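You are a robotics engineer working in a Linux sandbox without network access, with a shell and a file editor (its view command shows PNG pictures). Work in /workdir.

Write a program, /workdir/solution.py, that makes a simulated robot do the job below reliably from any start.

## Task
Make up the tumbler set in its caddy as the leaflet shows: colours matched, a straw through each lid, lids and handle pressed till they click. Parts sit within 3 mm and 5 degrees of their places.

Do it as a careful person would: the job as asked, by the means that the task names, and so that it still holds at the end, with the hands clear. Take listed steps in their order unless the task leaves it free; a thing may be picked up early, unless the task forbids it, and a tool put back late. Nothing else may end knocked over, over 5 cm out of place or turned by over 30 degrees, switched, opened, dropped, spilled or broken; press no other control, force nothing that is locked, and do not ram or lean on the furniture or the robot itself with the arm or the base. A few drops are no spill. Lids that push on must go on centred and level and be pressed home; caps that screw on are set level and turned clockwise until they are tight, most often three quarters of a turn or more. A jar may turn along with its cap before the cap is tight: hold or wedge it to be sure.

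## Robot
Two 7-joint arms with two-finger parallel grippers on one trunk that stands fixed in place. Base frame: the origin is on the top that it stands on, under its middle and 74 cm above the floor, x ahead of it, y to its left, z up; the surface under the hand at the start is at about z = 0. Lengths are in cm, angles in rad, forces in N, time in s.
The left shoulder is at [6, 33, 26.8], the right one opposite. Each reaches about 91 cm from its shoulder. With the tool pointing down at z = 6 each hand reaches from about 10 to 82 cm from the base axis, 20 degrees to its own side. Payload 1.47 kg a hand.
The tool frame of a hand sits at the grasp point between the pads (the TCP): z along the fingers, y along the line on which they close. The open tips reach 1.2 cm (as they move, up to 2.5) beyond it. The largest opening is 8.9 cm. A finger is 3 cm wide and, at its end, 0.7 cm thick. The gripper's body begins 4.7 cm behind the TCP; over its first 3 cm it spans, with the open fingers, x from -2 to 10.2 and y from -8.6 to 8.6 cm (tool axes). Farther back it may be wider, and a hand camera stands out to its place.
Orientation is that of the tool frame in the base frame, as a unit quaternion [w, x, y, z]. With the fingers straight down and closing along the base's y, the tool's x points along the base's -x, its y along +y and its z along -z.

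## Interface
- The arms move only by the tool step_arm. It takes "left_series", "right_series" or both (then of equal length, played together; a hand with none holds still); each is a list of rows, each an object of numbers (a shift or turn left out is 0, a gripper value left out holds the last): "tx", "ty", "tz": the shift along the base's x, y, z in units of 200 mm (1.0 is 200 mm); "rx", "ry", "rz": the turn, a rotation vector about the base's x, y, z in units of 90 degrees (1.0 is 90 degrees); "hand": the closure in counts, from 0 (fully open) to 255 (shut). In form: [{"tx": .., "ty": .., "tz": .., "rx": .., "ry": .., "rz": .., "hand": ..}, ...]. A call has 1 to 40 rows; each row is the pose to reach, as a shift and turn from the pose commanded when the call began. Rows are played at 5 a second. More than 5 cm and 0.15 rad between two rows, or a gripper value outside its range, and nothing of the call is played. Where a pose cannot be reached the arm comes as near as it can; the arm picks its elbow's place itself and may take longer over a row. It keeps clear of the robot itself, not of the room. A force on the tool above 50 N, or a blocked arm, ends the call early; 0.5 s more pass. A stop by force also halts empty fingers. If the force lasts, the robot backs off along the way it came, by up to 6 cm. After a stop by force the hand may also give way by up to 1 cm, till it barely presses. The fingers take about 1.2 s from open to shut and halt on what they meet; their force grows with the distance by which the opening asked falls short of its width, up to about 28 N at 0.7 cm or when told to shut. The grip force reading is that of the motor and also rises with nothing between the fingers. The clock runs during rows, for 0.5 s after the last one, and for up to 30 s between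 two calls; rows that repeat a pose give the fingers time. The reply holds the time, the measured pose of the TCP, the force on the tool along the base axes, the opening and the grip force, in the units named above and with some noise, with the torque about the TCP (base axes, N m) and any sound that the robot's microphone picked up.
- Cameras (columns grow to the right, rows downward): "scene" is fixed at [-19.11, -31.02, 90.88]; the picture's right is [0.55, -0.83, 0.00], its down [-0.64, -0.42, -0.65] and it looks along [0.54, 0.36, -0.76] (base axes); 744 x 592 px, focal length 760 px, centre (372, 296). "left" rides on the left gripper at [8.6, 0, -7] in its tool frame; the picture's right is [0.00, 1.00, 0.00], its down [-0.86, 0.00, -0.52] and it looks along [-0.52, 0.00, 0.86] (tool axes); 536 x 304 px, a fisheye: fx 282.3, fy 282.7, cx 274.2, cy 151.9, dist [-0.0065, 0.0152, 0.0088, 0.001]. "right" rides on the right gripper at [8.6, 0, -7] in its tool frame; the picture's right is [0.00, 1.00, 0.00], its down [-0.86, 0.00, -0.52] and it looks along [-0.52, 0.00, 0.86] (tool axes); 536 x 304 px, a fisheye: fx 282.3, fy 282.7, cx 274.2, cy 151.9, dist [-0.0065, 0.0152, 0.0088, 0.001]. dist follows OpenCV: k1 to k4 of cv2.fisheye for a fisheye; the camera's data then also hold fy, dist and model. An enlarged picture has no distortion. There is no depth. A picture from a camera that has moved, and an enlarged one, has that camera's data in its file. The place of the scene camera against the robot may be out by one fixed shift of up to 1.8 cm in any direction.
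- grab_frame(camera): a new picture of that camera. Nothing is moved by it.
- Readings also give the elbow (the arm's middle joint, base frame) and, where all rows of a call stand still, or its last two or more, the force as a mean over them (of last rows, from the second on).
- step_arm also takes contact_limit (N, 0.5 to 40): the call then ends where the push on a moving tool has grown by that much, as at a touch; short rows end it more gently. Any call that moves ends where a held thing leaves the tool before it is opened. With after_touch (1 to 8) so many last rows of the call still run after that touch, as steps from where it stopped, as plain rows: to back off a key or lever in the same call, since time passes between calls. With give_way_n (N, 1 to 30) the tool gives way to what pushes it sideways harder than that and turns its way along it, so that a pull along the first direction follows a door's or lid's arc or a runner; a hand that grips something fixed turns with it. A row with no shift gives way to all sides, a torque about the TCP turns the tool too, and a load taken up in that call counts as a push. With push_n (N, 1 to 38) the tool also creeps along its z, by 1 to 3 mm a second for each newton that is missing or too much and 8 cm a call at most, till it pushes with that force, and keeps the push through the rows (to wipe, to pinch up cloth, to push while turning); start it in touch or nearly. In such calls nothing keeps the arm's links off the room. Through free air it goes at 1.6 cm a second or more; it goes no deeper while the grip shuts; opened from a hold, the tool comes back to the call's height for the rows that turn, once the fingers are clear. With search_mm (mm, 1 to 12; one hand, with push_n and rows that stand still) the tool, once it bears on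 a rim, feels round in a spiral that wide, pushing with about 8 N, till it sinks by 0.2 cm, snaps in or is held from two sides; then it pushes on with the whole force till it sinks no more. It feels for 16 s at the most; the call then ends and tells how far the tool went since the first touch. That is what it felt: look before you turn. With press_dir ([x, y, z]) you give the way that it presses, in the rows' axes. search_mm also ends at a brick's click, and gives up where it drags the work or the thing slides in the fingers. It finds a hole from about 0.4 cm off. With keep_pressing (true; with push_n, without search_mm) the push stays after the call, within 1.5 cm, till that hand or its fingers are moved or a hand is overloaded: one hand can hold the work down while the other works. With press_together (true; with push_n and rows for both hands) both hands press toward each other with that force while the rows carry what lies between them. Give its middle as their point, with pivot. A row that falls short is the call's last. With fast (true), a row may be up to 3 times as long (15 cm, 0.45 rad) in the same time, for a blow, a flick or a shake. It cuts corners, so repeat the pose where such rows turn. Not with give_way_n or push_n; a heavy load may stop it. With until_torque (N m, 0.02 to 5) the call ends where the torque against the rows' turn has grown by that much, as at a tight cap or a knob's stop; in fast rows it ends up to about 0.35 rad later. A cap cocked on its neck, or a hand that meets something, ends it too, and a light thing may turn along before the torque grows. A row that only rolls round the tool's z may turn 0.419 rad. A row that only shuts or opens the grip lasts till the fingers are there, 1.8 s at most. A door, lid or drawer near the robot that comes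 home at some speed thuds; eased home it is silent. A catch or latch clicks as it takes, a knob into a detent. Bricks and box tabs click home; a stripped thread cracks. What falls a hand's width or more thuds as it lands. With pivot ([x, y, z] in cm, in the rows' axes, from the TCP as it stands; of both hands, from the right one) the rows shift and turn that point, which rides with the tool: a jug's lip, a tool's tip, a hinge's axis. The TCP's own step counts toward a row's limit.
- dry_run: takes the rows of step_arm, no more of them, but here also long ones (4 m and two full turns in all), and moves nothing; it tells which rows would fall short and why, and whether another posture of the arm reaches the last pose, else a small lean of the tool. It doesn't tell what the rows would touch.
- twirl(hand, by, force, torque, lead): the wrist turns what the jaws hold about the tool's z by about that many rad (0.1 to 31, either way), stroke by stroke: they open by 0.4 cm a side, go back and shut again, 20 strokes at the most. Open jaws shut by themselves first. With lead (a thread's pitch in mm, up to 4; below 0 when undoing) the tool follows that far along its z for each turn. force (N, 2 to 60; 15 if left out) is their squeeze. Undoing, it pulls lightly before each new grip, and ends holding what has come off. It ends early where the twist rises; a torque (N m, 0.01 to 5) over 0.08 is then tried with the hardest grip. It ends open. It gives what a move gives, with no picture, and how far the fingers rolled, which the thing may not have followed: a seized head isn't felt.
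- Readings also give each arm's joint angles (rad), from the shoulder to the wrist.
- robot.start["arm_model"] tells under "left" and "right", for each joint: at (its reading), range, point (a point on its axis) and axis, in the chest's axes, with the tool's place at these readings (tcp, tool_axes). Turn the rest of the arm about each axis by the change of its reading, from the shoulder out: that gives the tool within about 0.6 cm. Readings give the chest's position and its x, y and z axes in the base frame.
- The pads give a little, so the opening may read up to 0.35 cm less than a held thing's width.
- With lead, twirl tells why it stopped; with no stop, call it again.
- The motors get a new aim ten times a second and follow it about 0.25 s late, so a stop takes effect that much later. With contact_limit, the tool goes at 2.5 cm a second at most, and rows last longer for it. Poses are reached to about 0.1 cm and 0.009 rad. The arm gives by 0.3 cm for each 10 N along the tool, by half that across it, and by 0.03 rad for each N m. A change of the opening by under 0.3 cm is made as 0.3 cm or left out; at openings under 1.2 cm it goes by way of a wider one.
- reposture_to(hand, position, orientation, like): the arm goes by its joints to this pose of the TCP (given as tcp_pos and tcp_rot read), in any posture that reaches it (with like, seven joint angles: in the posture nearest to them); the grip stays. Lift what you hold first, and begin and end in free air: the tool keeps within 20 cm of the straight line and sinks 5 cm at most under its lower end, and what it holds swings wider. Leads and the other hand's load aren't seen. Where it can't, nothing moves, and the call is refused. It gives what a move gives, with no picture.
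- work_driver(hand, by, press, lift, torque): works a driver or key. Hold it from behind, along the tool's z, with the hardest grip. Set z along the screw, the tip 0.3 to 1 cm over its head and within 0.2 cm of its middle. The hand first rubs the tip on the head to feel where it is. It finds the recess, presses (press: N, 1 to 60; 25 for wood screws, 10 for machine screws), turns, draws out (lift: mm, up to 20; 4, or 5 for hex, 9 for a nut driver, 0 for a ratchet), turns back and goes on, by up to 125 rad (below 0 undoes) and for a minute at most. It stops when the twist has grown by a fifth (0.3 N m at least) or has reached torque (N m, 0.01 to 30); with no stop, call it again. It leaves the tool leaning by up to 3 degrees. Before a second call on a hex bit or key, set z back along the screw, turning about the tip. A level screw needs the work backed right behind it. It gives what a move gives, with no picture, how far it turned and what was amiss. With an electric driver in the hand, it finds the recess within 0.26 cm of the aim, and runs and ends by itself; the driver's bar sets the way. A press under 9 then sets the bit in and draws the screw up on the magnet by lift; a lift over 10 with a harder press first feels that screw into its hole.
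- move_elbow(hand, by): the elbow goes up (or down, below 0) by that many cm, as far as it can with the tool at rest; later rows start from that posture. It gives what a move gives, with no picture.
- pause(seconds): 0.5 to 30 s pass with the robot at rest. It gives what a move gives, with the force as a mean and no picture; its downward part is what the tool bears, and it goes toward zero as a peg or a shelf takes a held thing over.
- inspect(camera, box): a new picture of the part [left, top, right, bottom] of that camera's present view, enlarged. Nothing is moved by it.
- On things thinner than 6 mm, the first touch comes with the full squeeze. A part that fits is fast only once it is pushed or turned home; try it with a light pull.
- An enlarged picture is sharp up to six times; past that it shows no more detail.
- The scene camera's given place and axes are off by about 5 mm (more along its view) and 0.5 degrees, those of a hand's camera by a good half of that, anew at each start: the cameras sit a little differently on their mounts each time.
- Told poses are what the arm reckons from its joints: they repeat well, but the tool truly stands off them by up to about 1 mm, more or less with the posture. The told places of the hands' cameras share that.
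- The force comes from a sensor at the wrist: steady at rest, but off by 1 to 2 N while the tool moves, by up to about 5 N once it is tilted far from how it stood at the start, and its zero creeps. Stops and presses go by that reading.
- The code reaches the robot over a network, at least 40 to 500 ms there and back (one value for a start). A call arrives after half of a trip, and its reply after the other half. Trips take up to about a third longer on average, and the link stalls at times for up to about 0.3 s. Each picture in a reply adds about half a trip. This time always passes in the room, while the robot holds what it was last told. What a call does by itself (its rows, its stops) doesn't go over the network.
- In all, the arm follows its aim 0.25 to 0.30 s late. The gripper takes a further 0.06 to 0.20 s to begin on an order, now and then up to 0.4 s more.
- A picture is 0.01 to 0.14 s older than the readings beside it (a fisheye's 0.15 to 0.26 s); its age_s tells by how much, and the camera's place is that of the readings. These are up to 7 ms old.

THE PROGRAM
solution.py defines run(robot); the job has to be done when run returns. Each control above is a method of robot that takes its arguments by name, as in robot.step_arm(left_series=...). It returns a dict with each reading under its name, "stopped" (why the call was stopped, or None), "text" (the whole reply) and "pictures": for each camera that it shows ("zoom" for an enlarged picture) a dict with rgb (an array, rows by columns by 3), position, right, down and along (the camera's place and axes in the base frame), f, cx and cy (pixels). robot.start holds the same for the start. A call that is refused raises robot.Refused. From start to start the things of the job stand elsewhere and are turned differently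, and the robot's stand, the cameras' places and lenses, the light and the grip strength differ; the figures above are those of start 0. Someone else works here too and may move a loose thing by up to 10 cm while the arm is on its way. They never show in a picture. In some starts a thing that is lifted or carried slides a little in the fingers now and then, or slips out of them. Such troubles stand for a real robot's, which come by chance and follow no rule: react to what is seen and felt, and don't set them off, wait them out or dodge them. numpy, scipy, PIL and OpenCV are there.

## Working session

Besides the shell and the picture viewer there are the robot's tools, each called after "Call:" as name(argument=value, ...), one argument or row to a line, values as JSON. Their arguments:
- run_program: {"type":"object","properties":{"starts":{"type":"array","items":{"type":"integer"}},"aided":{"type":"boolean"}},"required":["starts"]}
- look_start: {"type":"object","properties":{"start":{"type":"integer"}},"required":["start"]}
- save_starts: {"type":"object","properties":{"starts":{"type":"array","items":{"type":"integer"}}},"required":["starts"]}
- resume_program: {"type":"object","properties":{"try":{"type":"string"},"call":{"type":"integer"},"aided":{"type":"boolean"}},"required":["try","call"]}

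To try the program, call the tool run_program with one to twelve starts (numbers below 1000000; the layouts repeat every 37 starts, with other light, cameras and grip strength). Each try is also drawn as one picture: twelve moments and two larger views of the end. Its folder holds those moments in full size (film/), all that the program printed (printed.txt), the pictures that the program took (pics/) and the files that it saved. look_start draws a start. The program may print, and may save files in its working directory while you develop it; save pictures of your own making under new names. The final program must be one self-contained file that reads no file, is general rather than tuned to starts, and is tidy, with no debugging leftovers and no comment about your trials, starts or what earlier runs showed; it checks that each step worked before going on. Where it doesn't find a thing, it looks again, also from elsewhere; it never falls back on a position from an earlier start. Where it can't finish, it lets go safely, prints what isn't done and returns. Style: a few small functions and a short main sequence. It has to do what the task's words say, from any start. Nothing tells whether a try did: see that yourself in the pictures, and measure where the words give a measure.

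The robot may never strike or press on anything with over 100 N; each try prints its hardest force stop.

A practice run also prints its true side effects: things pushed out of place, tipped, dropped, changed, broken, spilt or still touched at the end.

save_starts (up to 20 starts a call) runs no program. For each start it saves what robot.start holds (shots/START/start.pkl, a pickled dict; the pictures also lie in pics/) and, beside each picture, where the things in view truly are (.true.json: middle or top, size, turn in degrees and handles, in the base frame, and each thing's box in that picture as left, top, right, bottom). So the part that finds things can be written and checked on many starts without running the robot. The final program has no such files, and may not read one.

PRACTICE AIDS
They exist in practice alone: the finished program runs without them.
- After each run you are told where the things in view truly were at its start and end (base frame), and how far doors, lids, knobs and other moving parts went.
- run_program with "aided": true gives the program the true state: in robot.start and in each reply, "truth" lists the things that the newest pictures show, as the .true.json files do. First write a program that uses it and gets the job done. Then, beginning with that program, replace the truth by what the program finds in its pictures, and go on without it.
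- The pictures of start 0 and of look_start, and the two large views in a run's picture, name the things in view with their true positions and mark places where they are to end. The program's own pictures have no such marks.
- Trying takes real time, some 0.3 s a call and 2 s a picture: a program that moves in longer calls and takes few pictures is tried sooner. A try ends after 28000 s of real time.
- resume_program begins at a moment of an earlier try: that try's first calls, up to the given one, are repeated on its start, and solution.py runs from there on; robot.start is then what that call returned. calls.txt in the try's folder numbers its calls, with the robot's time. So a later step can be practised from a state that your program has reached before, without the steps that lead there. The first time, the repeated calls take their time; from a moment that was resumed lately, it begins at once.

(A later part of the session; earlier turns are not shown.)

```bash
cd /workdir && cat dev/main.py
```

```text
"""Makes up the tumbler set in its caddy: tumblers, lids, straws, handle. Lengths are in cm."""
from collections import namedtuple
from contextlib import suppress
from itertools import product

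import cv2
import numpy as np
from numpy.linalg import inv, norm
from scipy.ndimage import gaussian_filter1d, map_coordinates
from scipy.spatial.transform import Rotation

X, Y, Z = np.eye(3)
DEG = np.pi / 180


class Miss(Exception):
    """A step did not go as it should."""


class Misfit(Miss):
    """A part did not go into its seat, though the seat is where it should be."""


# ------------------------------------------------------------------ poses (4 x 4 matrices)

def frame(place=(0, 0, 0), turn=(0, 0, 0)):
    pose = np.eye(4)
    pose[:3, :3], pose[:3, 3] = Rotation.from_rotvec(turn).as_matrix(), place
    return pose


def spin(angle, axis=Z):
    return frame(turn=angle * axis)


def above(pose, height):
    return frame(height * Z) @ pose


def at(pose, points):
    return np.asarray(points) @ pose[:3, :3].T + pose[:3, 3]


def turn_of(pose):
    return Rotation.from_matrix(pose[:3, :3]).as_rotvec()


def unit(vectors):
    return vectors / (norm(vectors, axis=-1, keepdims=True) + 1e-9)


def hoop(radius, z, count=12):
    angles = np.arange(count) * 2 * np.pi / count
    return np.c_[radius * np.cos(angles), radius * np.sin(angles), np.full(count, z)]


def lattice(xs, ys, zs):
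    return np.array(list(product(xs, ys, zs)), float)


def flanks(side, length):
    """Points beside a lying rod, and beyond its ends."""
    beyond = [-2, -1.5, -1, length + 1, length + 1.5, length + 2]
    return np.r_[lattice([0], (-side, side), np.linspace(0, length, 9)), lattice([0], [0], beyond)]


def pointing(place, heading, lean=0):
    """The tool pointing down, its camera toward the heading, its fingers leaning that way."""
    return frame(place, heading * Z) @ DOWN @ spin(lean, Y)


def lying(radius, slopes=(0,)):
    """Poses of a rod that lies on the table, or with one end on something, in any direction."""
    return [yaw @ frame((radius + max(0, -20 * np.sin(slope))) * Z, (90 * DEG - slope) * Y)
            for yaw in YAWS for slope in np.radians(slopes)]


def stands(pose):
    return pose[2, 2] > .9


DOWN = spin(np.pi, X)
HEADINGS = np.radians(np.arange(0, 360, 15))
YAWS = [spin(angle * DEG) for angle in range(0, 360, 3)]


# ------------------------------------------------------------------ the things

# Chroma (r - g, g - b) / (r + g + b) of each material, where the table counts as white.
CHROMA = {'pink': (.14, -.03), 'green': (-.16, .12), 'blue': (-.11, -.23), 'wood': (.09, .08)}
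SHADES = [*CHROMA, 'dark', 'spot']
RING_ANGLES = {'pink': 0, 'green': 120, 'blue': 240}

# At a tube's outline its shade falls (sign 1), rises (-1) or changes either way (0).
Tube = namedtuple('Tube', 'shade sign radius low high bore pose ends', defaults=(0, np.eye(4), (-1, 1)))


class Thing:
    """A shape of tubes along its z axis, and where it belongs: at an offset on its host."""
    rests = ()              # (poses it may rest in, marks that then tell it from afar), the likeliest first
    variants = ()           # other poses, in its own frame, that look alike from afar when it lies
    turns = HEADINGS        # the turns about its axis in which it fits its seat
    clicks = False

    def __init__(self, name, tubes, host=None, offset=None, seated=False):
        self.name, self.tubes, self.host, self.offset, self.seated = name, tubes, host, offset, seated
        self.pose, self.offered, self.clicked = None, False, False
        self.skin = np.concatenate([
            at(tube.pose, hoop(tube.radius, z, 16 if tube.radius > 1 else 4)) for tube in tubes
            for z in np.linspace(tube.low, tube.high, int((tube.high - tube.low) / 1.5) + 2)])

    @property
    def seat(self):
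        return self.host.pose @ self.offset

    def guesses(self, pose, reach=.8):
        """Starts (handicap, pose, reach) for a fit near the pose."""
        others = [] if stands(pose) else [(.08, pose @ variant, reach) for variant in self.variants]
        return [(0, pose, .3), (.03, pose, reach), *others]


class Caddy(Thing):
    def __init__(self):
        super().__init__('caddy', [Tube('dark', 1, 9.58, 0, .55)])
        self.socket = Thing('socket', [Tube('dark', 1, .82, 3.83, 3.83)], self, np.eye(4), True)
        self.rings = {colour: Thing(colour + ' ring', [Tube(colour, 1, 2.89, .6, 3, 2.41)], self,
                                    spin(angle * DEG) @ frame(5.8 * X), True)
                      for colour, angle in RING_ANGLES.items()}
        rings = [(colour, .45, at(ring.offset, hoop(2.6, 3))) for colour, ring in self.rings.items()]
        self.rests = [(YAWS, [('dark', .3, hoop(9, 1)), ('dark', -.3, hoop(10.5, 1)), *rings])]


class Tumbler(Thing):
    width, girth, top, hold, depth = 4.92, 4.85, 12.5, 11, 2.4
    variants = [frame(12.5 * Z, np.pi * Y)]

    def __init__(self, colour, ring):
        tubes = [Tube(colour, 1, 2.53, 5.2, 12.3, ends=[1]), Tube(colour, 1, 2.33, .15, 2.5, ends=[-1]),
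                 Tube('dark', 1, 2.22, 12.5, 12.5)]
        super().__init__(colour + ' tumbler', tubes, ring, frame(.6 * Z))
        upright = [(colour, .6, np.r_[hoop(1.5, 2), hoop(1.5, 6)]), (colour, -.6, hoop(4.5, 2)),
                   ('dark', .6, hoop(1.3, 12)), ('dark', -.4, hoop(3.5, 12))]
        fallen = [(colour, 2, lattice([0], (-1.5, 0, 1.5), range(1, 12))), (colour, -3, flanks(4, 12.5))]
        self.rests = [([np.eye(4)], upright), (lying(2.45), fallen)]


class Lid(Thing):
    width, top, hold, depth = 5.87, 1.55, 2.3, 1
    clicks, press_gap = True, 2.6

    def __init__(self, colour, tumbler):
        tubes = [Tube(colour, 1, 2.92, 0, 1.38), Tube(colour, -1, .93, 1.55, 2.2)]
        super().__init__(colour + ' lid', tubes, tumbler, frame(11.5 * Z))
        marks = [(colour, 1.3, hoop(2.2, 1)), (colour, -1, hoop(4, 1)), (colour, -.3, hoop(.3, 2))]
        self.rests = [([np.eye(4)], marks)]


class Straw(Thing):
    width, girth, top, hold, depth = .81, .81, 17.5, 16.5, 13.05
    rests = [([frame(.6 * Z)], [('spot', .5, [17.5 * Z]), ('wood', .4, hoop(1.5, 3.5))]),
             (lying(.4), [('spot', 1, lattice([0], [0], np.arange(.5, 17.5))), ('spot', -1, flanks(1.5, 17.5))])]

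    def __init__(self, colour, lid):
        tubes = [Tube('dark', 0, .4, 0, 17.4, ends=[-1]), Tube('dark', 1, .33, 17.5, 17.5)]
        super().__init__(colour + ' straw', tubes, lid, frame(-10.85 * Z))


class Handle(Thing):
    width, girth, top, hold, depth = 1.2, 1.6, 23.1, 21.8, 3.4
    variants = [spin(roll * DEG) for roll in (-60, -30, 30, 60, 90)]
    turns = (0, np.pi)
    clicks, press_gap = True, 0

    def __init__(self, socket):
        eye = frame(20.6 * Z, 90 * DEG * Y)
        tubes = [Tube('dark', 0, .8, 0, 17.5, ends=[-1]), Tube('dark', 1, 2.5, -.6, .6, 1.6, eye)]
        super().__init__('handle', tubes, socket, frame(.6 * Z))
        rod = np.linspace(.7, 17, 10)
        around = np.r_[lattice([0], (-1.8, 1.8), rod), lattice([0], [0], (-1, -1.5, -2, 24, 24.5, 25))]
        marks = [('dark', .7, lattice([0], [0], rod)), ('dark', .3, at(eye, hoop(2.05, 0))), ('dark', -1, around)]
        self.rests = [(lying(.8, (0, 9, 18, -9, -18)), marks)]


# ------------------------------------------------------------------ seeing

CORNER, CELL, CELLS = np.array([-20., -75, 1]), np.array([.5, .5, 1]), (190, 320, 18)
FINGER_ROW = 190


def camera_pose(picture):
    return np.r_[np.transpose([picture[k] for k in ('right', 'down', 'along', 'position')]), [[0, 0, 0, 1]]]


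def pixels(lens, pose, points):
    rays = at(inv(pose), points)
    if 'dist' in lens:
        angle = np.arctan2(norm(rays[..., :2], axis=-1), rays[..., 2])[..., None]
        flat = unit(rays[..., :2]) * angle * np.polyval([*lens['dist'][::-1], 1], angle ** 2)
    else:
        flat = rays[..., :2] / np.maximum(rays[..., 2:], .1)
    return flat * (lens['f'], lens.get('fy', lens['f'])) + (lens['cx'] - .5, lens['cy'] - .5)


def table_tint(picture):
    total = picture['rgb'].sum(2)
    return np.median(picture['rgb'][total >= np.median(total)], axis=0)


class View:
    """A picture of an arm's camera, split into how much of each shade it shows."""

    def __init__(self, arm, picture):
        self.arm, self.lens = arm, picture
        rgb = cv2.GaussianBlur((picture['rgb'] / arm.tint).astype(np.float32), (0, 0), .7)
        rgb /= np.percentile(rgb.max(2), 75)
        self.total, self.shades = rgb.sum(2), {'dark': 1 - 2 * rgb.max(2) + rgb.min(2)}
        u, v = rgb[..., 0] - rgb[..., 1], rgb[..., 1] - rgb[..., 2]
        for shade, (a, b) in CHROMA.items():
            self.shades[shade] = np.maximum(a * u + b * v - 1.5 * abs(a * v - b * u), 0) / (a * a + b * b) / 2

    @property
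    def pose(self):
        return camera_pose(self.lens) @ self.arm.mount

    def sample(self, shade, points):
        """The shade where these points appear; nan outside the picture."""
        where = np.moveaxis(pixels(self.lens, self.pose, points), -1, 0)[::-1]
        return map_coordinates(self.shades[shade], where, order=1, cval=np.nan)

    def masks(self):
        """For each of SHADES, 1 where the picture shows it and 0 where not."""
        dark = self.shades['dark']
        spots = cv2.dilate(cv2.morphologyEx(dark, cv2.MORPH_TOPHAT, np.ones((9, 9))), np.ones((3, 3)))
        shares = [5.5 * self.shades[shade] / (self.total + .2) for shade in CHROMA]
        return np.clip(np.array([*shares, 3.5 * dark, 3.5 * spots]) - 1, 0, 1)


def fuse(views):
    """For each shade, how far the views agree that it fills each cell over the table."""
    points = np.moveaxis(np.indices(CELLS), 0, -1).reshape(CELLS[0], -1, 3) * CELL + CORNER
    filled, weights = np.zeros((len(SHADES), *points.shape[:2]), np.float32), .1
    for view in views:
        u, v = np.moveaxis(pixels(view.lens, view.pose, points).astype(np.float32), -1, 0)
        weight = unit(points - view.pose[:3, 3])[..., 2] ** 4
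        weight *= (u > 0) & (u < view.total.shape[1] - 1) & (v > 0) & (v < FINGER_ROW)
        filled += weight * [cv2.remap(mask, u, v, cv2.INTER_LINEAR) for mask in view.masks()]
        weights = weights + weight
    return (filled / weights).reshape(-1, *CELLS)


def match(filled, poses, marks, taken):
    """The best score of the marks (shade, weight, points) anywhere but near the spots taken, and its pose."""
    shades = np.concatenate([[SHADES.index(shade)] * len(points) for shade, _, points in marks])
    weights = np.concatenate([[weight / len(points)] * len(points) for _, weight, points in marks])
    points = np.concatenate([points for *_, points in marks])
    free = np.pad(np.ones(np.subtract(CELLS[:2], 60), np.uint8), 30)
    for x, y in (np.reshape(taken, (-1, 3)) - CORNER)[:, :2] / CELL[:2]:
        cv2.circle(free, (round(y), round(x)), 6, 0, -1)
    strides, best = np.array(filled.strides) // filled.itemsize, (0, None)
    for pose in poses:
        cells = np.rint(at(pose, points) / CELL - Z).astype(int)
        cells[:, 2] = cells[:, 2].clip(0, CELLS[2] - 1)
        seeds = np.argwhere(filled[shades[0], ..., cells[0, 2]] * free > .3) - cells[0, :2]
        index = (seeds @ strides[1:3])[:, None] + np.c_[shades, cells] @ strides
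        scores = filled.take(index, mode='clip') @ weights
        if len(seeds) and scores.max() > best[0]:
            best = scores.max(), frame([*seeds[scores.argmax()] * CELL[:2] + CORNER[:2], 0]) @ pose
    return best


def detect(filled, thing, taken=()):
    """Roughly where the thing rests on the table; None if nowhere."""
    matches = (match(filled, poses, marks, taken) for poses, marks in thing.rests)
    return next((pose for score, pose in matches if score > .5), None)


def outline(tube, pose, eye):
    """Points of the tube's outline as seen from the eye, and the way out across it at each."""
    pose = pose @ tube.pose
    eye, radial = at(inv(pose), eye), hoop(1, 0, 48)
    points, outward = [], []
    for face, (radius, wall) in product(tube.ends, ((tube.radius, 1), (tube.bore, -1))):
        rim = radial * radius + (tube.high if face > 0 else tube.low) * Z
        ray = eye - rim
        shows = (face * ray[:, 2] * wall * (radial * ray).sum(1) < 0) & (radius > 0)
        shows &= (wall > 0) | (abs(unit(ray)[:, 2]) > .5)
        across = unit(np.cross(np.cross(Z, radial), ray))
        across *= np.sign((across * (wall * radial + face * Z)).sum(1, keepdims=True))
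        points.append(rim[shows])
        outward.append(across[shows])
    length = tube.high - tube.low
    heights = np.linspace(tube.low + .3, tube.high - .3, max(int(length / .4), 8))[:, None]
    for side in (-1, 1) if length > 1 and norm(eye[:2]) > tube.radius else ():
        across = spin(np.arctan2(eye[1], eye[0]) + side * np.arccos(tube.radius / norm(eye[:2])))[:3, 0]
        points.append(across * tube.radius + heights * Z)
        outward.append(across + 0 * heights)
    return at(pose, np.concatenate(points)), np.concatenate(outward) @ pose[:3, :3].T


def edges(view, tube, pose, reach):
    """The outline points in the picture, how far out the edge lies at each, and how clear it is."""
    points, outward = outline(tube, pose, view.pose[:3, 3])
    steps = np.linspace(-1.3, 1.3, 27) * reach
    profile = view.sample(tube.shade, points[:, None] + outward[:, None] * steps[:, None])
    seen = ~np.isnan(profile).any(1)
    slope = gaussian_filter1d(profile[seen], 1.5, axis=1, order=1)
    slope = np.maximum(-tube.sign * slope if tube.sign else abs(slope), 0)
    peak = slope[:, 3:-3].argmax(1) + 3
    before, top, after = (slope[np.arange(len(peak)), peak + k] for k in (-1, 0, 1))
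    clear = np.clip(top / .01 - .3, 0, 1) * (top > np.maximum(before, after))
    offset = steps[peak] + (after - before) / (4 * top - 2 * before - 2 * after + 1e-9) * reach / 10
    return points[seen], outward[seen], offset * (clear > 0), clear


def fit(views, tubes, pose, slack, reach, mount_slack=(0,) * 6):
    """Shifts and turns the pose, by about its slack, till the outline lies on the edges seen.

    Returns the pose and the share of the outline that agrees. With mount_slack it also corrects
    how the views' camera sits on its hand.
    """
    scale, moved = np.r_[slack, mount_slack], np.zeros(12)
    for span in np.geomspace(reach, .2, 6):
        rows, offsets, clear = [], [], []
        for view, tube in product(views, tubes):
            points, outward, offset, sure = edges(view, tube, pose, span)
            row = []
            for body, sign in ((pose, 1), (view.pose, -1)):
                way = sign * outward @ body[:3, :3]
                row += [way, np.cross(at(inv(body), points), way)]
            rows.append(np.hstack(row) * scale)
            offsets.append(offset)
            clear.append(sure)
        rows, offsets, clear = map(np.concatenate, (rows, offsets, clear))
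        step = np.zeros(12)
        for tolerance in span * np.array([1, .6, .4, .3, .3]):
< truncated lines 337-541 >
... = self.look(at(load, self.thing.skin))
        seen, share = best_fit([view], tubes, guesses, (.25, .1, .5, .004, .015, .004))
        if share > .3:
            self.grasp = inv(self.pose) @ seen @ inv(pads) @ load


# ------------------------------------------------------------------ the job

SURVEY = ((19, 12, 180), (19, -2, -90), (19, 10, 0), (44, 13, -90), (40, 22, 0), (32, 50, 90))
LEANS = np.radians([0, 15, -15, 30, -30])
PECKS = (0 * X, .25 * X, -.25 * X, .25 * Y, -.25 * Y)
MEETING = np.array([33., 0, 42])
MAST = hoop(6.5, 40, 24) - 2 * X


class Job:
    def __init__(self, robot):
        self.arms = [Arm(robot, 'left'), Arm(robot, 'right')]
        self.caddy, self.wood = Caddy(), np.zeros((0, 3))
        self.tumblers = [Tumbler(colour, ring) for colour, ring in self.caddy.rings.items()]
        self.lids = [Lid(*pair) for pair in zip(RING_ANGLES, self.tumblers)]
        self.straws = [Straw(*pair) for pair in zip(RING_ANGLES, self.lids)]
        self.handle = Handle(self.caddy.socket)
        self.parts = [*self.tumblers, *self.lids, *self.straws, self.handle]
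        self.things = [self.caddy, self.caddy.socket, *self.caddy.rings.values(), *self.parts]
        self.active, self.calibrated = self.arms[0], False

    def other(self, arm):
        return self.arms[arm is self.arms[0]]

    def use(self, arm):
        """Makes room for this arm."""
        self.other(arm).park()
        return arm

    # ---- finding things

    def survey(self):
        """Looks over the whole table with both hands and finds what is not yet in the caddy."""
        views = []
        for arm in self.arms:
            arm.rise()
        for arm in self.arms:
            for x, y, heading in SURVEY:
                self.use(arm).travel(pointing((x, y * arm.sign, 42), heading * DEG * arm.sign))
                views.append(arm.look())
        filled = fuse(views)
        self.caddy.pose = detect(filled, self.caddy)
        if self.caddy.pose is None:
            raise Miss('the caddy is not to be seen')
        self.locate_caddy(views, 1.5)
        if not self.calibrated:
            for arm in self.arms[::-1]:
                self.calibrate(arm)
            filled, self.calibrated = fuse(views), True
        self.wood = np.argwhere(filled[SHADES.index('wood'), ..., 3:4] > .7) * CELL + CORNER + 3.5 * Z
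        taken = list(at(self.caddy.pose, np.r_[hoop(2, 0), hoop(6, 0)]))
        for part in [self.handle, *self.parts[:-1]]:
            if not part.seated and all(arm.thing is not part for arm in self.arms):
                part.pose = detect(filled, part, taken if part is not self.handle else ())
                if part.pose is not None:
                    taken += list(at(part.pose, lattice([0], [0], np.arange(0, part.top, 2))))
                    if not stands(part.pose):
                        near = sorted(views, key=lambda view: norm(view.pose[:3, 3] - at(part.pose, part.top * Z)))
                        part.pose = best_fit(near[:5], part.tubes, part.guesses(part.pose, 1), FREE)[0]

    def locate_caddy(self, views, reach, mount_slack=(0,) * 6):
        """Fits the caddy with all that is seated in it."""
        self.follow()
        tubes = [tube._replace(pose=inv(self.caddy.pose) @ thing.pose @ tube.pose) for thing in self.things
                 if thing.seated or thing is self.caddy for tube in thing.tubes]
        self.caddy.pose, share = fit(views, tubes, self.caddy.pose, TURNING, reach, mount_slack)
        self.follow()
        return share

    def follow(self):
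        for thing in self.things:
            if thing.seated:
                thing.pose = thing.seat

    def calibrate(self, arm):
        """Finds how the arm's camera sits on its hand, from views all round the caddy."""
        centre, views = self.caddy.pose[:3, 3], []
        azimuth = arm.polar(self.caddy.pose)[1]
        for roll, height, angle in ((130, 30, 20), (45, 38, 15), (-45, 30, 28), (-130, 36, 20)):
            poses = [arm.aimed(pointing(height * Z, azimuth + roll * DEG * arm.sign, lean), centre, angle * DEG) for lean in LEANS]
            for pose in poses:
                if arm.strain(pose) < np.inf and self.use(arm).can(pose):
                    arm.travel(pose)
                    views.append(arm.look(at(self.caddy.pose, self.caddy.skin)))
                    break
        if len(views) < 2 or self.locate_caddy(views, 1, (.3, .3, .3, .006, .006, .006)) < .4:
            arm.mount = np.eye(4)
            raise Miss('the caddy is not where it should be')

    # ---- choosing how to stand

    def crowding(self, arm, pose, gap, thing):
        """0 where the hand has room, more the nearer it comes to anything but the thing."""
        tops = [MAST, self.wood, hoop(6, 30, 24) + arm.base, hoop(14, 70, 48) + self.other(arm).base]
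        tops = np.concatenate(tops + [at(other.pose, other.skin) for other in self.things
                                      if other is not thing and other.pose is not None])
        tops = tops[norm(tops[:, :2] - pose[:2, 3], axis=1) < 20]
        centres, radii = at(pose, hand(gap)[:, :3]), hand(gap)[:, 3]
        offsets = centres[:, None] - tops
        offsets[..., 2] = offsets[..., 2].clip(0)
        room = (norm(offsets, axis=2) - radii[:, None]).min(initial=9)
        # The leaflet and the boxes stand somewhere behind the parts.
        backdrop = np.minimum(max(44, pose[0, 3] + 4) + centres[:, 2] / 1.9, max(52, pose[0, 3] + 5))
        behind = np.maximum(backdrop - centres[:, 0], centres[:, 2] - 19) - radii
        return 2 * max(0, 2 - room) ** 2 + .5 * max(0, 1 - behind.min()) ** 2

    def ranked(self, options, gap, thing, grasp=None):
        """The options (cost, arm, pose) that are in reach, from above too, the best first."""
        costs = [cost + arm.strain(pose) + arm.strain(arm.clear(pose, thing, inv(pose) @ thing.pose if grasp is None else grasp))
                 for cost, arm, pose in options]
        costs = [cost + self.crowding(arm, pose, gap, thing) if cost < np.inf else cost for cost, (_, arm, pose) in zip(costs, options)]
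        return [options[i][1:] for i in np.argsort(costs) if costs[i] < np.inf]

    def grips(self, thing, width):
        """Options for taking the thing as it rests."""
        if stands(thing.pose):
            ways = [(0, at(thing.pose, thing.hold * Z), heading) for heading in HEADINGS]
        else:
            along = np.arctan2(thing.pose[1, 2], thing.pose[0, 2])
            ways = [(1 - 2 * share, at(thing.pose, share * thing.top * Z) + Z, along + flip)
                    for share in (.3, .4, .5) for flip in (0, np.pi)]
        for arm, lean, (cost, place, heading) in product(self.arms, LEANS, ways):
            floor = .2 + tip(width) * np.cos(lean) + 1.5 * abs(np.sin(lean))
            yield cost + 3 * abs(lean), arm, pointing(np.r_[place[:2], max(place[2], floor)], heading, lean)

    def puts(self, arm, thing, grasp):
        """Poses of the arm that seat the thing held thus."""
        options = [(0, arm, thing.seat @ spin(turn) @ inv(grasp)) for turn in thing.turns]
        return [pose for _, pose in self.ranked(options, thing.width + 1.6, thing, grasp)]

    def meetings(self, giver, thing, grasp):
        """Poses (giver, taker) in which the other arm can take the thing by its top."""
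        taker, found = self.other(giver), []
        for turn in thing.turns:
            grips = inv(grasp), pointing(thing.hold * Z, turn + 90 * DEG)
            ways = [grip[:3, 2] for grip in grips]
            level = Rotation.align_vectors([-Z, giver.sign * Y], [ways[0] + ways[1], ways[1] - ways[0]])[0]
            pose = frame(MEETING, level.as_rotvec()) @ frame(-(grips[0] + grips[1])[:3, 3] / 2)
            give, take = (pose @ grip for grip in grips)
            balls = hand(4)
            apart = norm(at(give, balls[:, :3])[:, None] - at(take, balls[:, :3]), axis=2) - balls[:, 3:] - balls[:, 3]
            cost = giver.strain(give) + taker.strain(take)
            if cost < np.inf and apart.min() > 1.5 and self.puts(taker, thing, inv(grips[1])):
                found.append((cost, give, take))
        return [poses for _, *poses in sorted(found, key=lambda option: option[0])]

    # ---- the steps

    def pick(self, thing):
        width, onward = (thing.width, self.puts) if stands(thing.pose) else (thing.girth, self.meetings)
        for arm, pose in self.ranked(list(self.grips(thing, width)), width + 2.4, thing):
            grasp = inv(pose) @ thing.pose
            if onward(arm, thing, grasp) and self.use(arm).can(arm.clear(pose), pose):
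                break
        else:
            raise Miss(f'the {thing.name} is out of reach')
        arm.open(width + 2.4)
        arm.travel(above(pose, 9))
        arm.creep(above(pose, 9))
        spot = at(thing.pose, inv(grasp)[2, 3] * Z)
        thing.pose = arm.find(thing, thing.pose)
        pose = frame((at(thing.pose, at(inv(thing.pose), spot) * Z) - spot) * (1, 1, 0)) @ pose
        arm.creep(pose)
        arm.find(thing, thing.pose)
        arm.seize(thing, thing.pose, width)
        thing.pose = None
        arm.go(above(pose, 2))
        arm.rise()
        return arm

    def hand_over(self, giver):
        """Passes a thing that was lying to the other hand, which takes it by its top."""
        taker, thing = self.other(giver), giver.thing
        for give, take in self.meetings(giver, thing, giver.grasp):
            if giver.can(give):
                break
        else:
            raise Miss(f'the {thing.name} cannot be passed on')
        grip = inv(give @ giver.grasp) @ take
        giver.travel(give)
        taker.open(thing.width + 3)
        taker.travel(take @ frame(-14 * Z))
        taker.go(take @ frame(-7 * Z))
        seen = taker.find(thing, giver.pose @ giver.grasp)
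        giver.grasp = inv(giver.pose) @ seen
        taker.go(seen @ grip @ frame(-5 * Z))
        taker.creep(seen @ grip)
        taker.seize(thing, seen, thing.width)
        giver.open(giver.width + 3.5)
        giver.go(giver.pose @ frame(-8 * Z))
        giver.park()
        return taker

    def place(self, arm):
        thing, host = arm.thing, arm.thing.host
        mouth = at(thing.seat, thing.depth * Z)
        for pose in self.puts(arm, thing, arm.grasp):
            outlook = arm.aimed(arm.clear(pose), mouth, 9 * DEG)
            if self.use(arm).can(outlook, arm.clear(pose), pose):
                break
        else:
            raise Miss(f'the place of the {thing.name} is out of reach')
        turn = inv(thing.seat) @ pose @ arm.grasp
        arm.travel(outlook)
        if thing is self.handle:
            self.locate_caddy([arm.look(at(self.caddy.pose, self.caddy.skin))], .8)
        host.pose = arm.find(host, host.pose)
        arm.regard()
        goal, thing.offered = thing.seat @ turn @ inv(arm.grasp), True
        self.insert(arm, goal)
        arm.open(arm.width + 1.6)
        arm.go(above(goal, 9))
        self.confirm(arm, thing)

    def insert(self, arm, goal):
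        """Lowers the load into its seat; where it lands on the rim, it tries a little to each side."""
        thing, arm.clicked = arm.thing, False
        arm.go(arm.clear(goal))
        arm.creep(above(goal, thing.depth + 2.5))
        for peck in PECKS:
            aim = frame(goal[:3, :3] @ peck * (1, 1, 0)) @ goal
            if not arm.touch(above(aim, -1.5)):
                raise Miss(f'the place of the {thing.name} is not where it should be')
            height, thing.clicked = arm.pose[2, 3] - goal[2, 3], arm.clicked
            if thing.clicked or height < np.clip(thing.depth - .8, 1, 2):
                return
            arm.go(above(aim, height + 1.2))
        raise Misfit(f'the {thing.name} did not go into its place')

    def confirm(self, arm, thing):
        """Makes sure that the thing is in its seat."""
        thing.pose = arm.find(thing, thing.seat)
        thing.seated = True

    def visit(self, thing, gap):
        """Brings a hand over the thing's seat; returns its arm, and its pose with the fingertips on the thing."""
        top = at(thing.seat, (thing.top + tip(gap)) * Z)
        yaw = np.arctan2(thing.seat[1, 0], thing.seat[0, 0])
        options = [(0, arm, pointing(top, yaw + turn)) for arm in self.arms for turn in thing.turns]
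        for arm, pose in self.ranked(options, gap, thing):
            if self.use(arm).can(arm.clear(above(pose, 9)), pose):
                arm.travel(above(pose, 9))
                arm.open(gap + 3)
                return arm, pose
        raise Miss(f'the {thing.name} is out of reach')

    def put(self, thing):
        arm = next((arm for arm in self.arms if arm.thing is thing), None)
        if arm is None and thing.offered:
            thing.offered = False
            with suppress(Miss):
                return self.confirm(self.visit(thing, thing.width)[0], thing)
        if arm is None:
            if thing.pose is None:
                raise Miss(f'the {thing.name} is not to be seen')
            arm = self.pick(thing)
        if arm.grasp[2, 2] > -.8:
            arm = self.hand_over(arm)
        self.place(arm)

    def press(self, thing):
        """Presses the thing home with the fingertips, a little harder each time till it clicks."""
        if thing.clicked:
            return
        arm, pose = self.visit(thing, thing.press_gap)
        self.confirm(arm, thing)
        pose = frame((thing.pose - thing.seat)[:3, 3]) @ pose
        arm.open(thing.press_gap)
        arm.creep(above(pose, 2))
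        arm.clicked = False
        if not arm.touch(above(pose, -.8)):
            raise Miss(f'the {thing.name} is not where it should be')
        arm.bear_down()
        thing.clicked = arm.clicked
        if not thing.clicked:
            raise Misfit(f'the {thing.name} did not click')

    def attempt(self, step, *things, tries=5):
        """Does a step; after a miss it backs off, looks over the table and tries again."""
        lost = False
        for again in range(tries):
            try:
                if lost:
                    self.survey()
                step(*things)
                return True
            except (Miss, self.arms[0].robot.Refused) as miss:
                print('Trouble:', miss)
                lost = bool(things) and (again % 2 or not isinstance(miss, Misfit))
                for arm in self.arms:
                    if not arm.thing:
                        arm.open(min(arm.gap + 2, 8.9))
        return False


def run(robot):
    job = Job(robot)
    if job.attempt(job.survey):
        for part in job.parts:
            if not job.attempt(job.put, part) or part.clicks and not job.attempt(job.press, part):
                break
    for arm in job.arms:
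        with suppress(Miss, robot.Refused):
            arm.park()
    missing = [part.name for part in job.parts if not part.seated or part.clicks and not part.clicked]
    print('Not done: ' + ', '.join(missing) if missing else 'The set is made up.')
```

```bash
cd /workdir && cat dev/harness.py solution.py tmp/over.py
```

```text
"""Development wrapper: logs fits, draws overlays, compares with the truth when aided."""
import sys, os, pickle, traceback, time, importlib
sys.path.insert(0,'/workdir/dev')
import numpy as np, cv2
import main as M
np.set_printoptions(precision=2,suppress=True,linewidth=170)
S=dict(n=0,t=0,truth=[],job=None,fits=[])
class Spy:
    def __init__(s,robot): s._r=robot; s.start=robot.start; s.Refused=robot.Refused; s.calls=0
    def __getattr__(s,name):
        f=getattr(s._r,name)
        def g(**k):
            r=f(**k); s.calls+=1; S['calls']=s.calls
            S['t']=r.get('time_s',S['t'])
            if r.get('truth'): S['truth']=r['truth']
            if name=='dry_run' and 'every row' not in r['text']: log('dry',r['text'][:110].replace('\n',' '))
            for l in r['text'].split('\n'):
                if l.startswith('heard'): log(l)
            if r.get('stopped') and 'as was asked' not in r['stopped']: log('STOP',r['stopped'][:160])
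            return r
        return g
def log(*a): print('%4d %5.0f'%(S.get('calls',0),S['t']),*a)
import inspect
depth=[0]
def logged(name):
    f0=getattr(M,name)
    def f(views,tubes,pose,slack,*a,**k):
        depth[0]+=1
        try: P,q=f0(views,tubes,pose,slack,*a,**k)
        finally: depth[0]-=1
        if depth[0]: return P,q
        who=[f.function for f in inspect.stack()[1:6] if f.function not in('settle','find','<listcomp>','wrap')][0]
        first=pose[0][1] if isinstance(pose,list) else pose
        d=M.inv(first)@P; S['n']+=1
        log('  fit#%d %s q%.2f d%s t%s -> %s'%(S['n'],who,q,d[:3,3],(M.turn_of(d)/M.DEG).round(1),P[:3,3]))
        S['fits'].append(dict(n=S['n'],who=who,pics=[(v.lens,v.arm.tint,v.arm.mount) for v in views[:5]],tubes=[tuple(t) for t in tubes],pose=pose,slack=slack,out=P,q=q))
        return P,q
    setattr(M,name,f)
logged('fit'); logged('best_fit')
ONLY=[]; DROP={}
attempt0=M.Job.attempt
def attempt(job,step,*things,**k):
    if ONLY and things and not any(o in things[0].name for o in ONLY): return True
    return attempt0(job,step,*things,**k)
M.Job.attempt=attempt
def wrapped(cls,name,after=None):
    f=getattr(cls,name)
    def wrap(self,*a,**k):
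        if cls is M.Job and f.__name__!='wrap': S['job']=self; log(name,*[getattr(x,'name',getattr(x,'side','')) for x in a])
        r=f(self,*a,**k)
        if after: after(self,*a,r=r)
        return r
    setattr(cls,name,wrap)
def show(job,*a,r=None):
    log('   ',' '.join('%s:%s'%(p.name[0]+p.name.split()[-1][0],None if p.pose is None else '(%.1f,%.1f%s)'%(*p.pose[:2,3],'' if p.pose[2,2]>.99 else ' ax%s'%p.pose[:3,2])) for p in job.parts if not p.seated))
def arm_state(tag):
    def f(arm,*a,r=None):
        v=arm.polar(arm.pose); log('   ',tag,arm.side,r,arm.pose[:3,3],'roll %.0f'%(v[3]/M.DEG),'tilt',v[4:]/M.DEG,'gap',arm.gap,'F',arm.force)
    return f
wrapped(M.Job,'survey',show)
wrapped(M.Job,'calibrate',lambda j,arm,r=None:log('    mount',arm.mount[:3,3],M.turn_of(arm.mount)/M.DEG))
for n in('pick','hand_over','place'): wrapped(M.Job,n)
wrapped(M.Job,'press')
wrapped(M.Arm,'touch',arm_state('touch')); wrapped(M.Arm,'seize',arm_state('seize'))
def held(arm,*a,r=None):
    th=arm.thing; mid=M.at(arm.pose@arm.grasp,(1.1 if 'lid' in th.name else th.top/2)*M.Z)
    c=[t for t in S['truth'] if M.norm(np.array(t['centre'])-mid)<3]
    if c: t=min(c,key=lambda t:M.norm(np.array(t['centre'])-mid)); log('    held',th.name,'truth-est',np.array(t['centre'])-mid,'tilt',t['tilt'],'est',np.degrees(np.arccos(min(1,(arm.pose@arm.grasp)[2,2]))).round(1))
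wrapped(M.Arm,'regard',held)
play0=M.Arm.play
def play(arm,poses,**k):
    who=[f.function for f in inspect.stack()[1:8]]
    if arm.thing and 'travel' in who and 'rise' not in who and 'go' in who and DROP.get(arm.thing.name) and len(poses)>2:
        k0=int(DROP.pop(arm.thing.name)*(min(len(poses),20)-1)); rows=arm.rows(poses[:min(20,k0+3)]); log('TEST DROP',arm.thing.name,poses[k0][:3,3])
        for r in list(rows.values())[0][k0:]: r['hand']=0
        arm.note(arm.robot.step_arm(**rows)); th=arm.thing; arm.open(0); arm.robot.pause(seconds=3)
        T=arm.robot.grab_frame(camera='scene')['truth']; log('  after drop',[(t['name'][-5:],t['centre'],t['tilt']) for t in T if t['name'][-3:]==th.name[-3:]])
        raise M.Miss('test drop')
    try: return play0(arm,poses,**k)
    except M.Miss: log('    slip at',arm.pose[:3,3]); raise
    finally:
        if arm.clicked and not S.get(arm.side): log('    click at',arm.pose[:3,3],'F',arm.force)
        S[arm.side]=arm.clicked
M.Arm.play=play
def foot(arm,*a,r=None):
    if arm.thing and arm.thing.offered and 'insert' in [f.function for f in inspect.stack()[1:5]]: log('     foot',(inv(arm.thing.seat)@arm.pose@arm.grasp)[:3,3])
inv=M.inv
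wrapped(M.Arm,'creep',foot); wrapped(M.Arm,'touch',foot)
match0=M.match
def match(filled,poses,marks,taken):
    r=match0(filled,poses,marks,taken); S.setdefault('m',[]).append('%s%d:%.2f'%(marks[0][0],len(poses),r[0])); return r
M.match=match
fuse0=M.fuse
def fuse(views):
    S['k']=S.get('k',0)+1; pickle.dump([(v.lens,v.arm.tint,v.arm.mount) for v in views],open('survey%d.pkl'%S['k'],'wb')); return fuse0(views)
M.fuse=fuse
wrapped(M.Job,'survey',lambda j,r=None:log('    scores',*S.pop('m',[])))
def run(robot):
    t0=time.time(); out=sys.stdout; sys.stdout=open('log.txt','w',buffering=1)
    try: M.run(Spy(robot))
    except Exception: traceback.print_exc(file=sys.stdout)
    sys.stdout.close(); sys.stdout=out
    print(''.join(l for l in open('log.txt') if not l[:4].strip().isdigit() or 'STOP' in l or 'thud' in l),end='')
    pickle.dump(S['fits'],open('fits.pkl','wb')); print('real %.0f s'%(time.time()-t0))
import sys
sys.path.insert(0,'/workdir/dev')
from harness import run
import sys,pickle,cv2,numpy as np
sys.path.insert(0,'/workdir/dev'); import main as M
class A: pass
def views(f):
    out=[]
    for lens,tint,mount in f['pics']:
        a=A(); a.tint=tint; a.mount=mount; out.append(M.View(a,lens))
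    return out
def draw(f,P=None,size=400,tubes=None):
    P=f['out'] if P is None else P; ims=[]
    for v in views(f):
        im=v.lens['rgb'][...,::-1].copy(); k=size/im.shape[0]; im=cv2.resize(im,None,fx=k,fy=k,interpolation=cv2.INTER_AREA if k<1 else cv2.INTER_CUBIC)
        for t in tubes or f['tubes']:
            p,o,off,c=M.edges(v,M.Tube(*t),P,.2)
            for u,good in zip(M.pixels(v.lens,v.pose,p),(c>.5)&(abs(off)<.08)): cv2.circle(im,(int((u[0]+.5)*k),int((u[1]+.5)*k)),1,(0,255,255) if good else (0,0,255),-1)
        if im.shape[1]>size: x=(im.shape[1]-size)//2; im=im[:,x:x+size].copy()
        cv2.putText(im,'%d %s %.2f'%(f['n'],f['who'],f['q']),(5,15),0,.5,(255,255,0),1); ims.append(im)
    return ims
def sheet(ims,w=4):
    while len(ims)%w: ims.append(ims[0]*0)
    cv2.imwrite('/workdir/tmp/a.png',np.vstack([np.hstack(ims[i:i+w]) for i in range(0,len(ims),w)]))
if __name__=='__main__':
    F=pickle.load(open(sys.argv[1]+'/fits.pkl','rb')); want=[int(a) for a in sys.argv[2:]]
    ims=[im for f in F if not want or f['n'] in want for im in draw(f,size=400 if want else 250)]
    sheet(ims,4 if want else 7)
```

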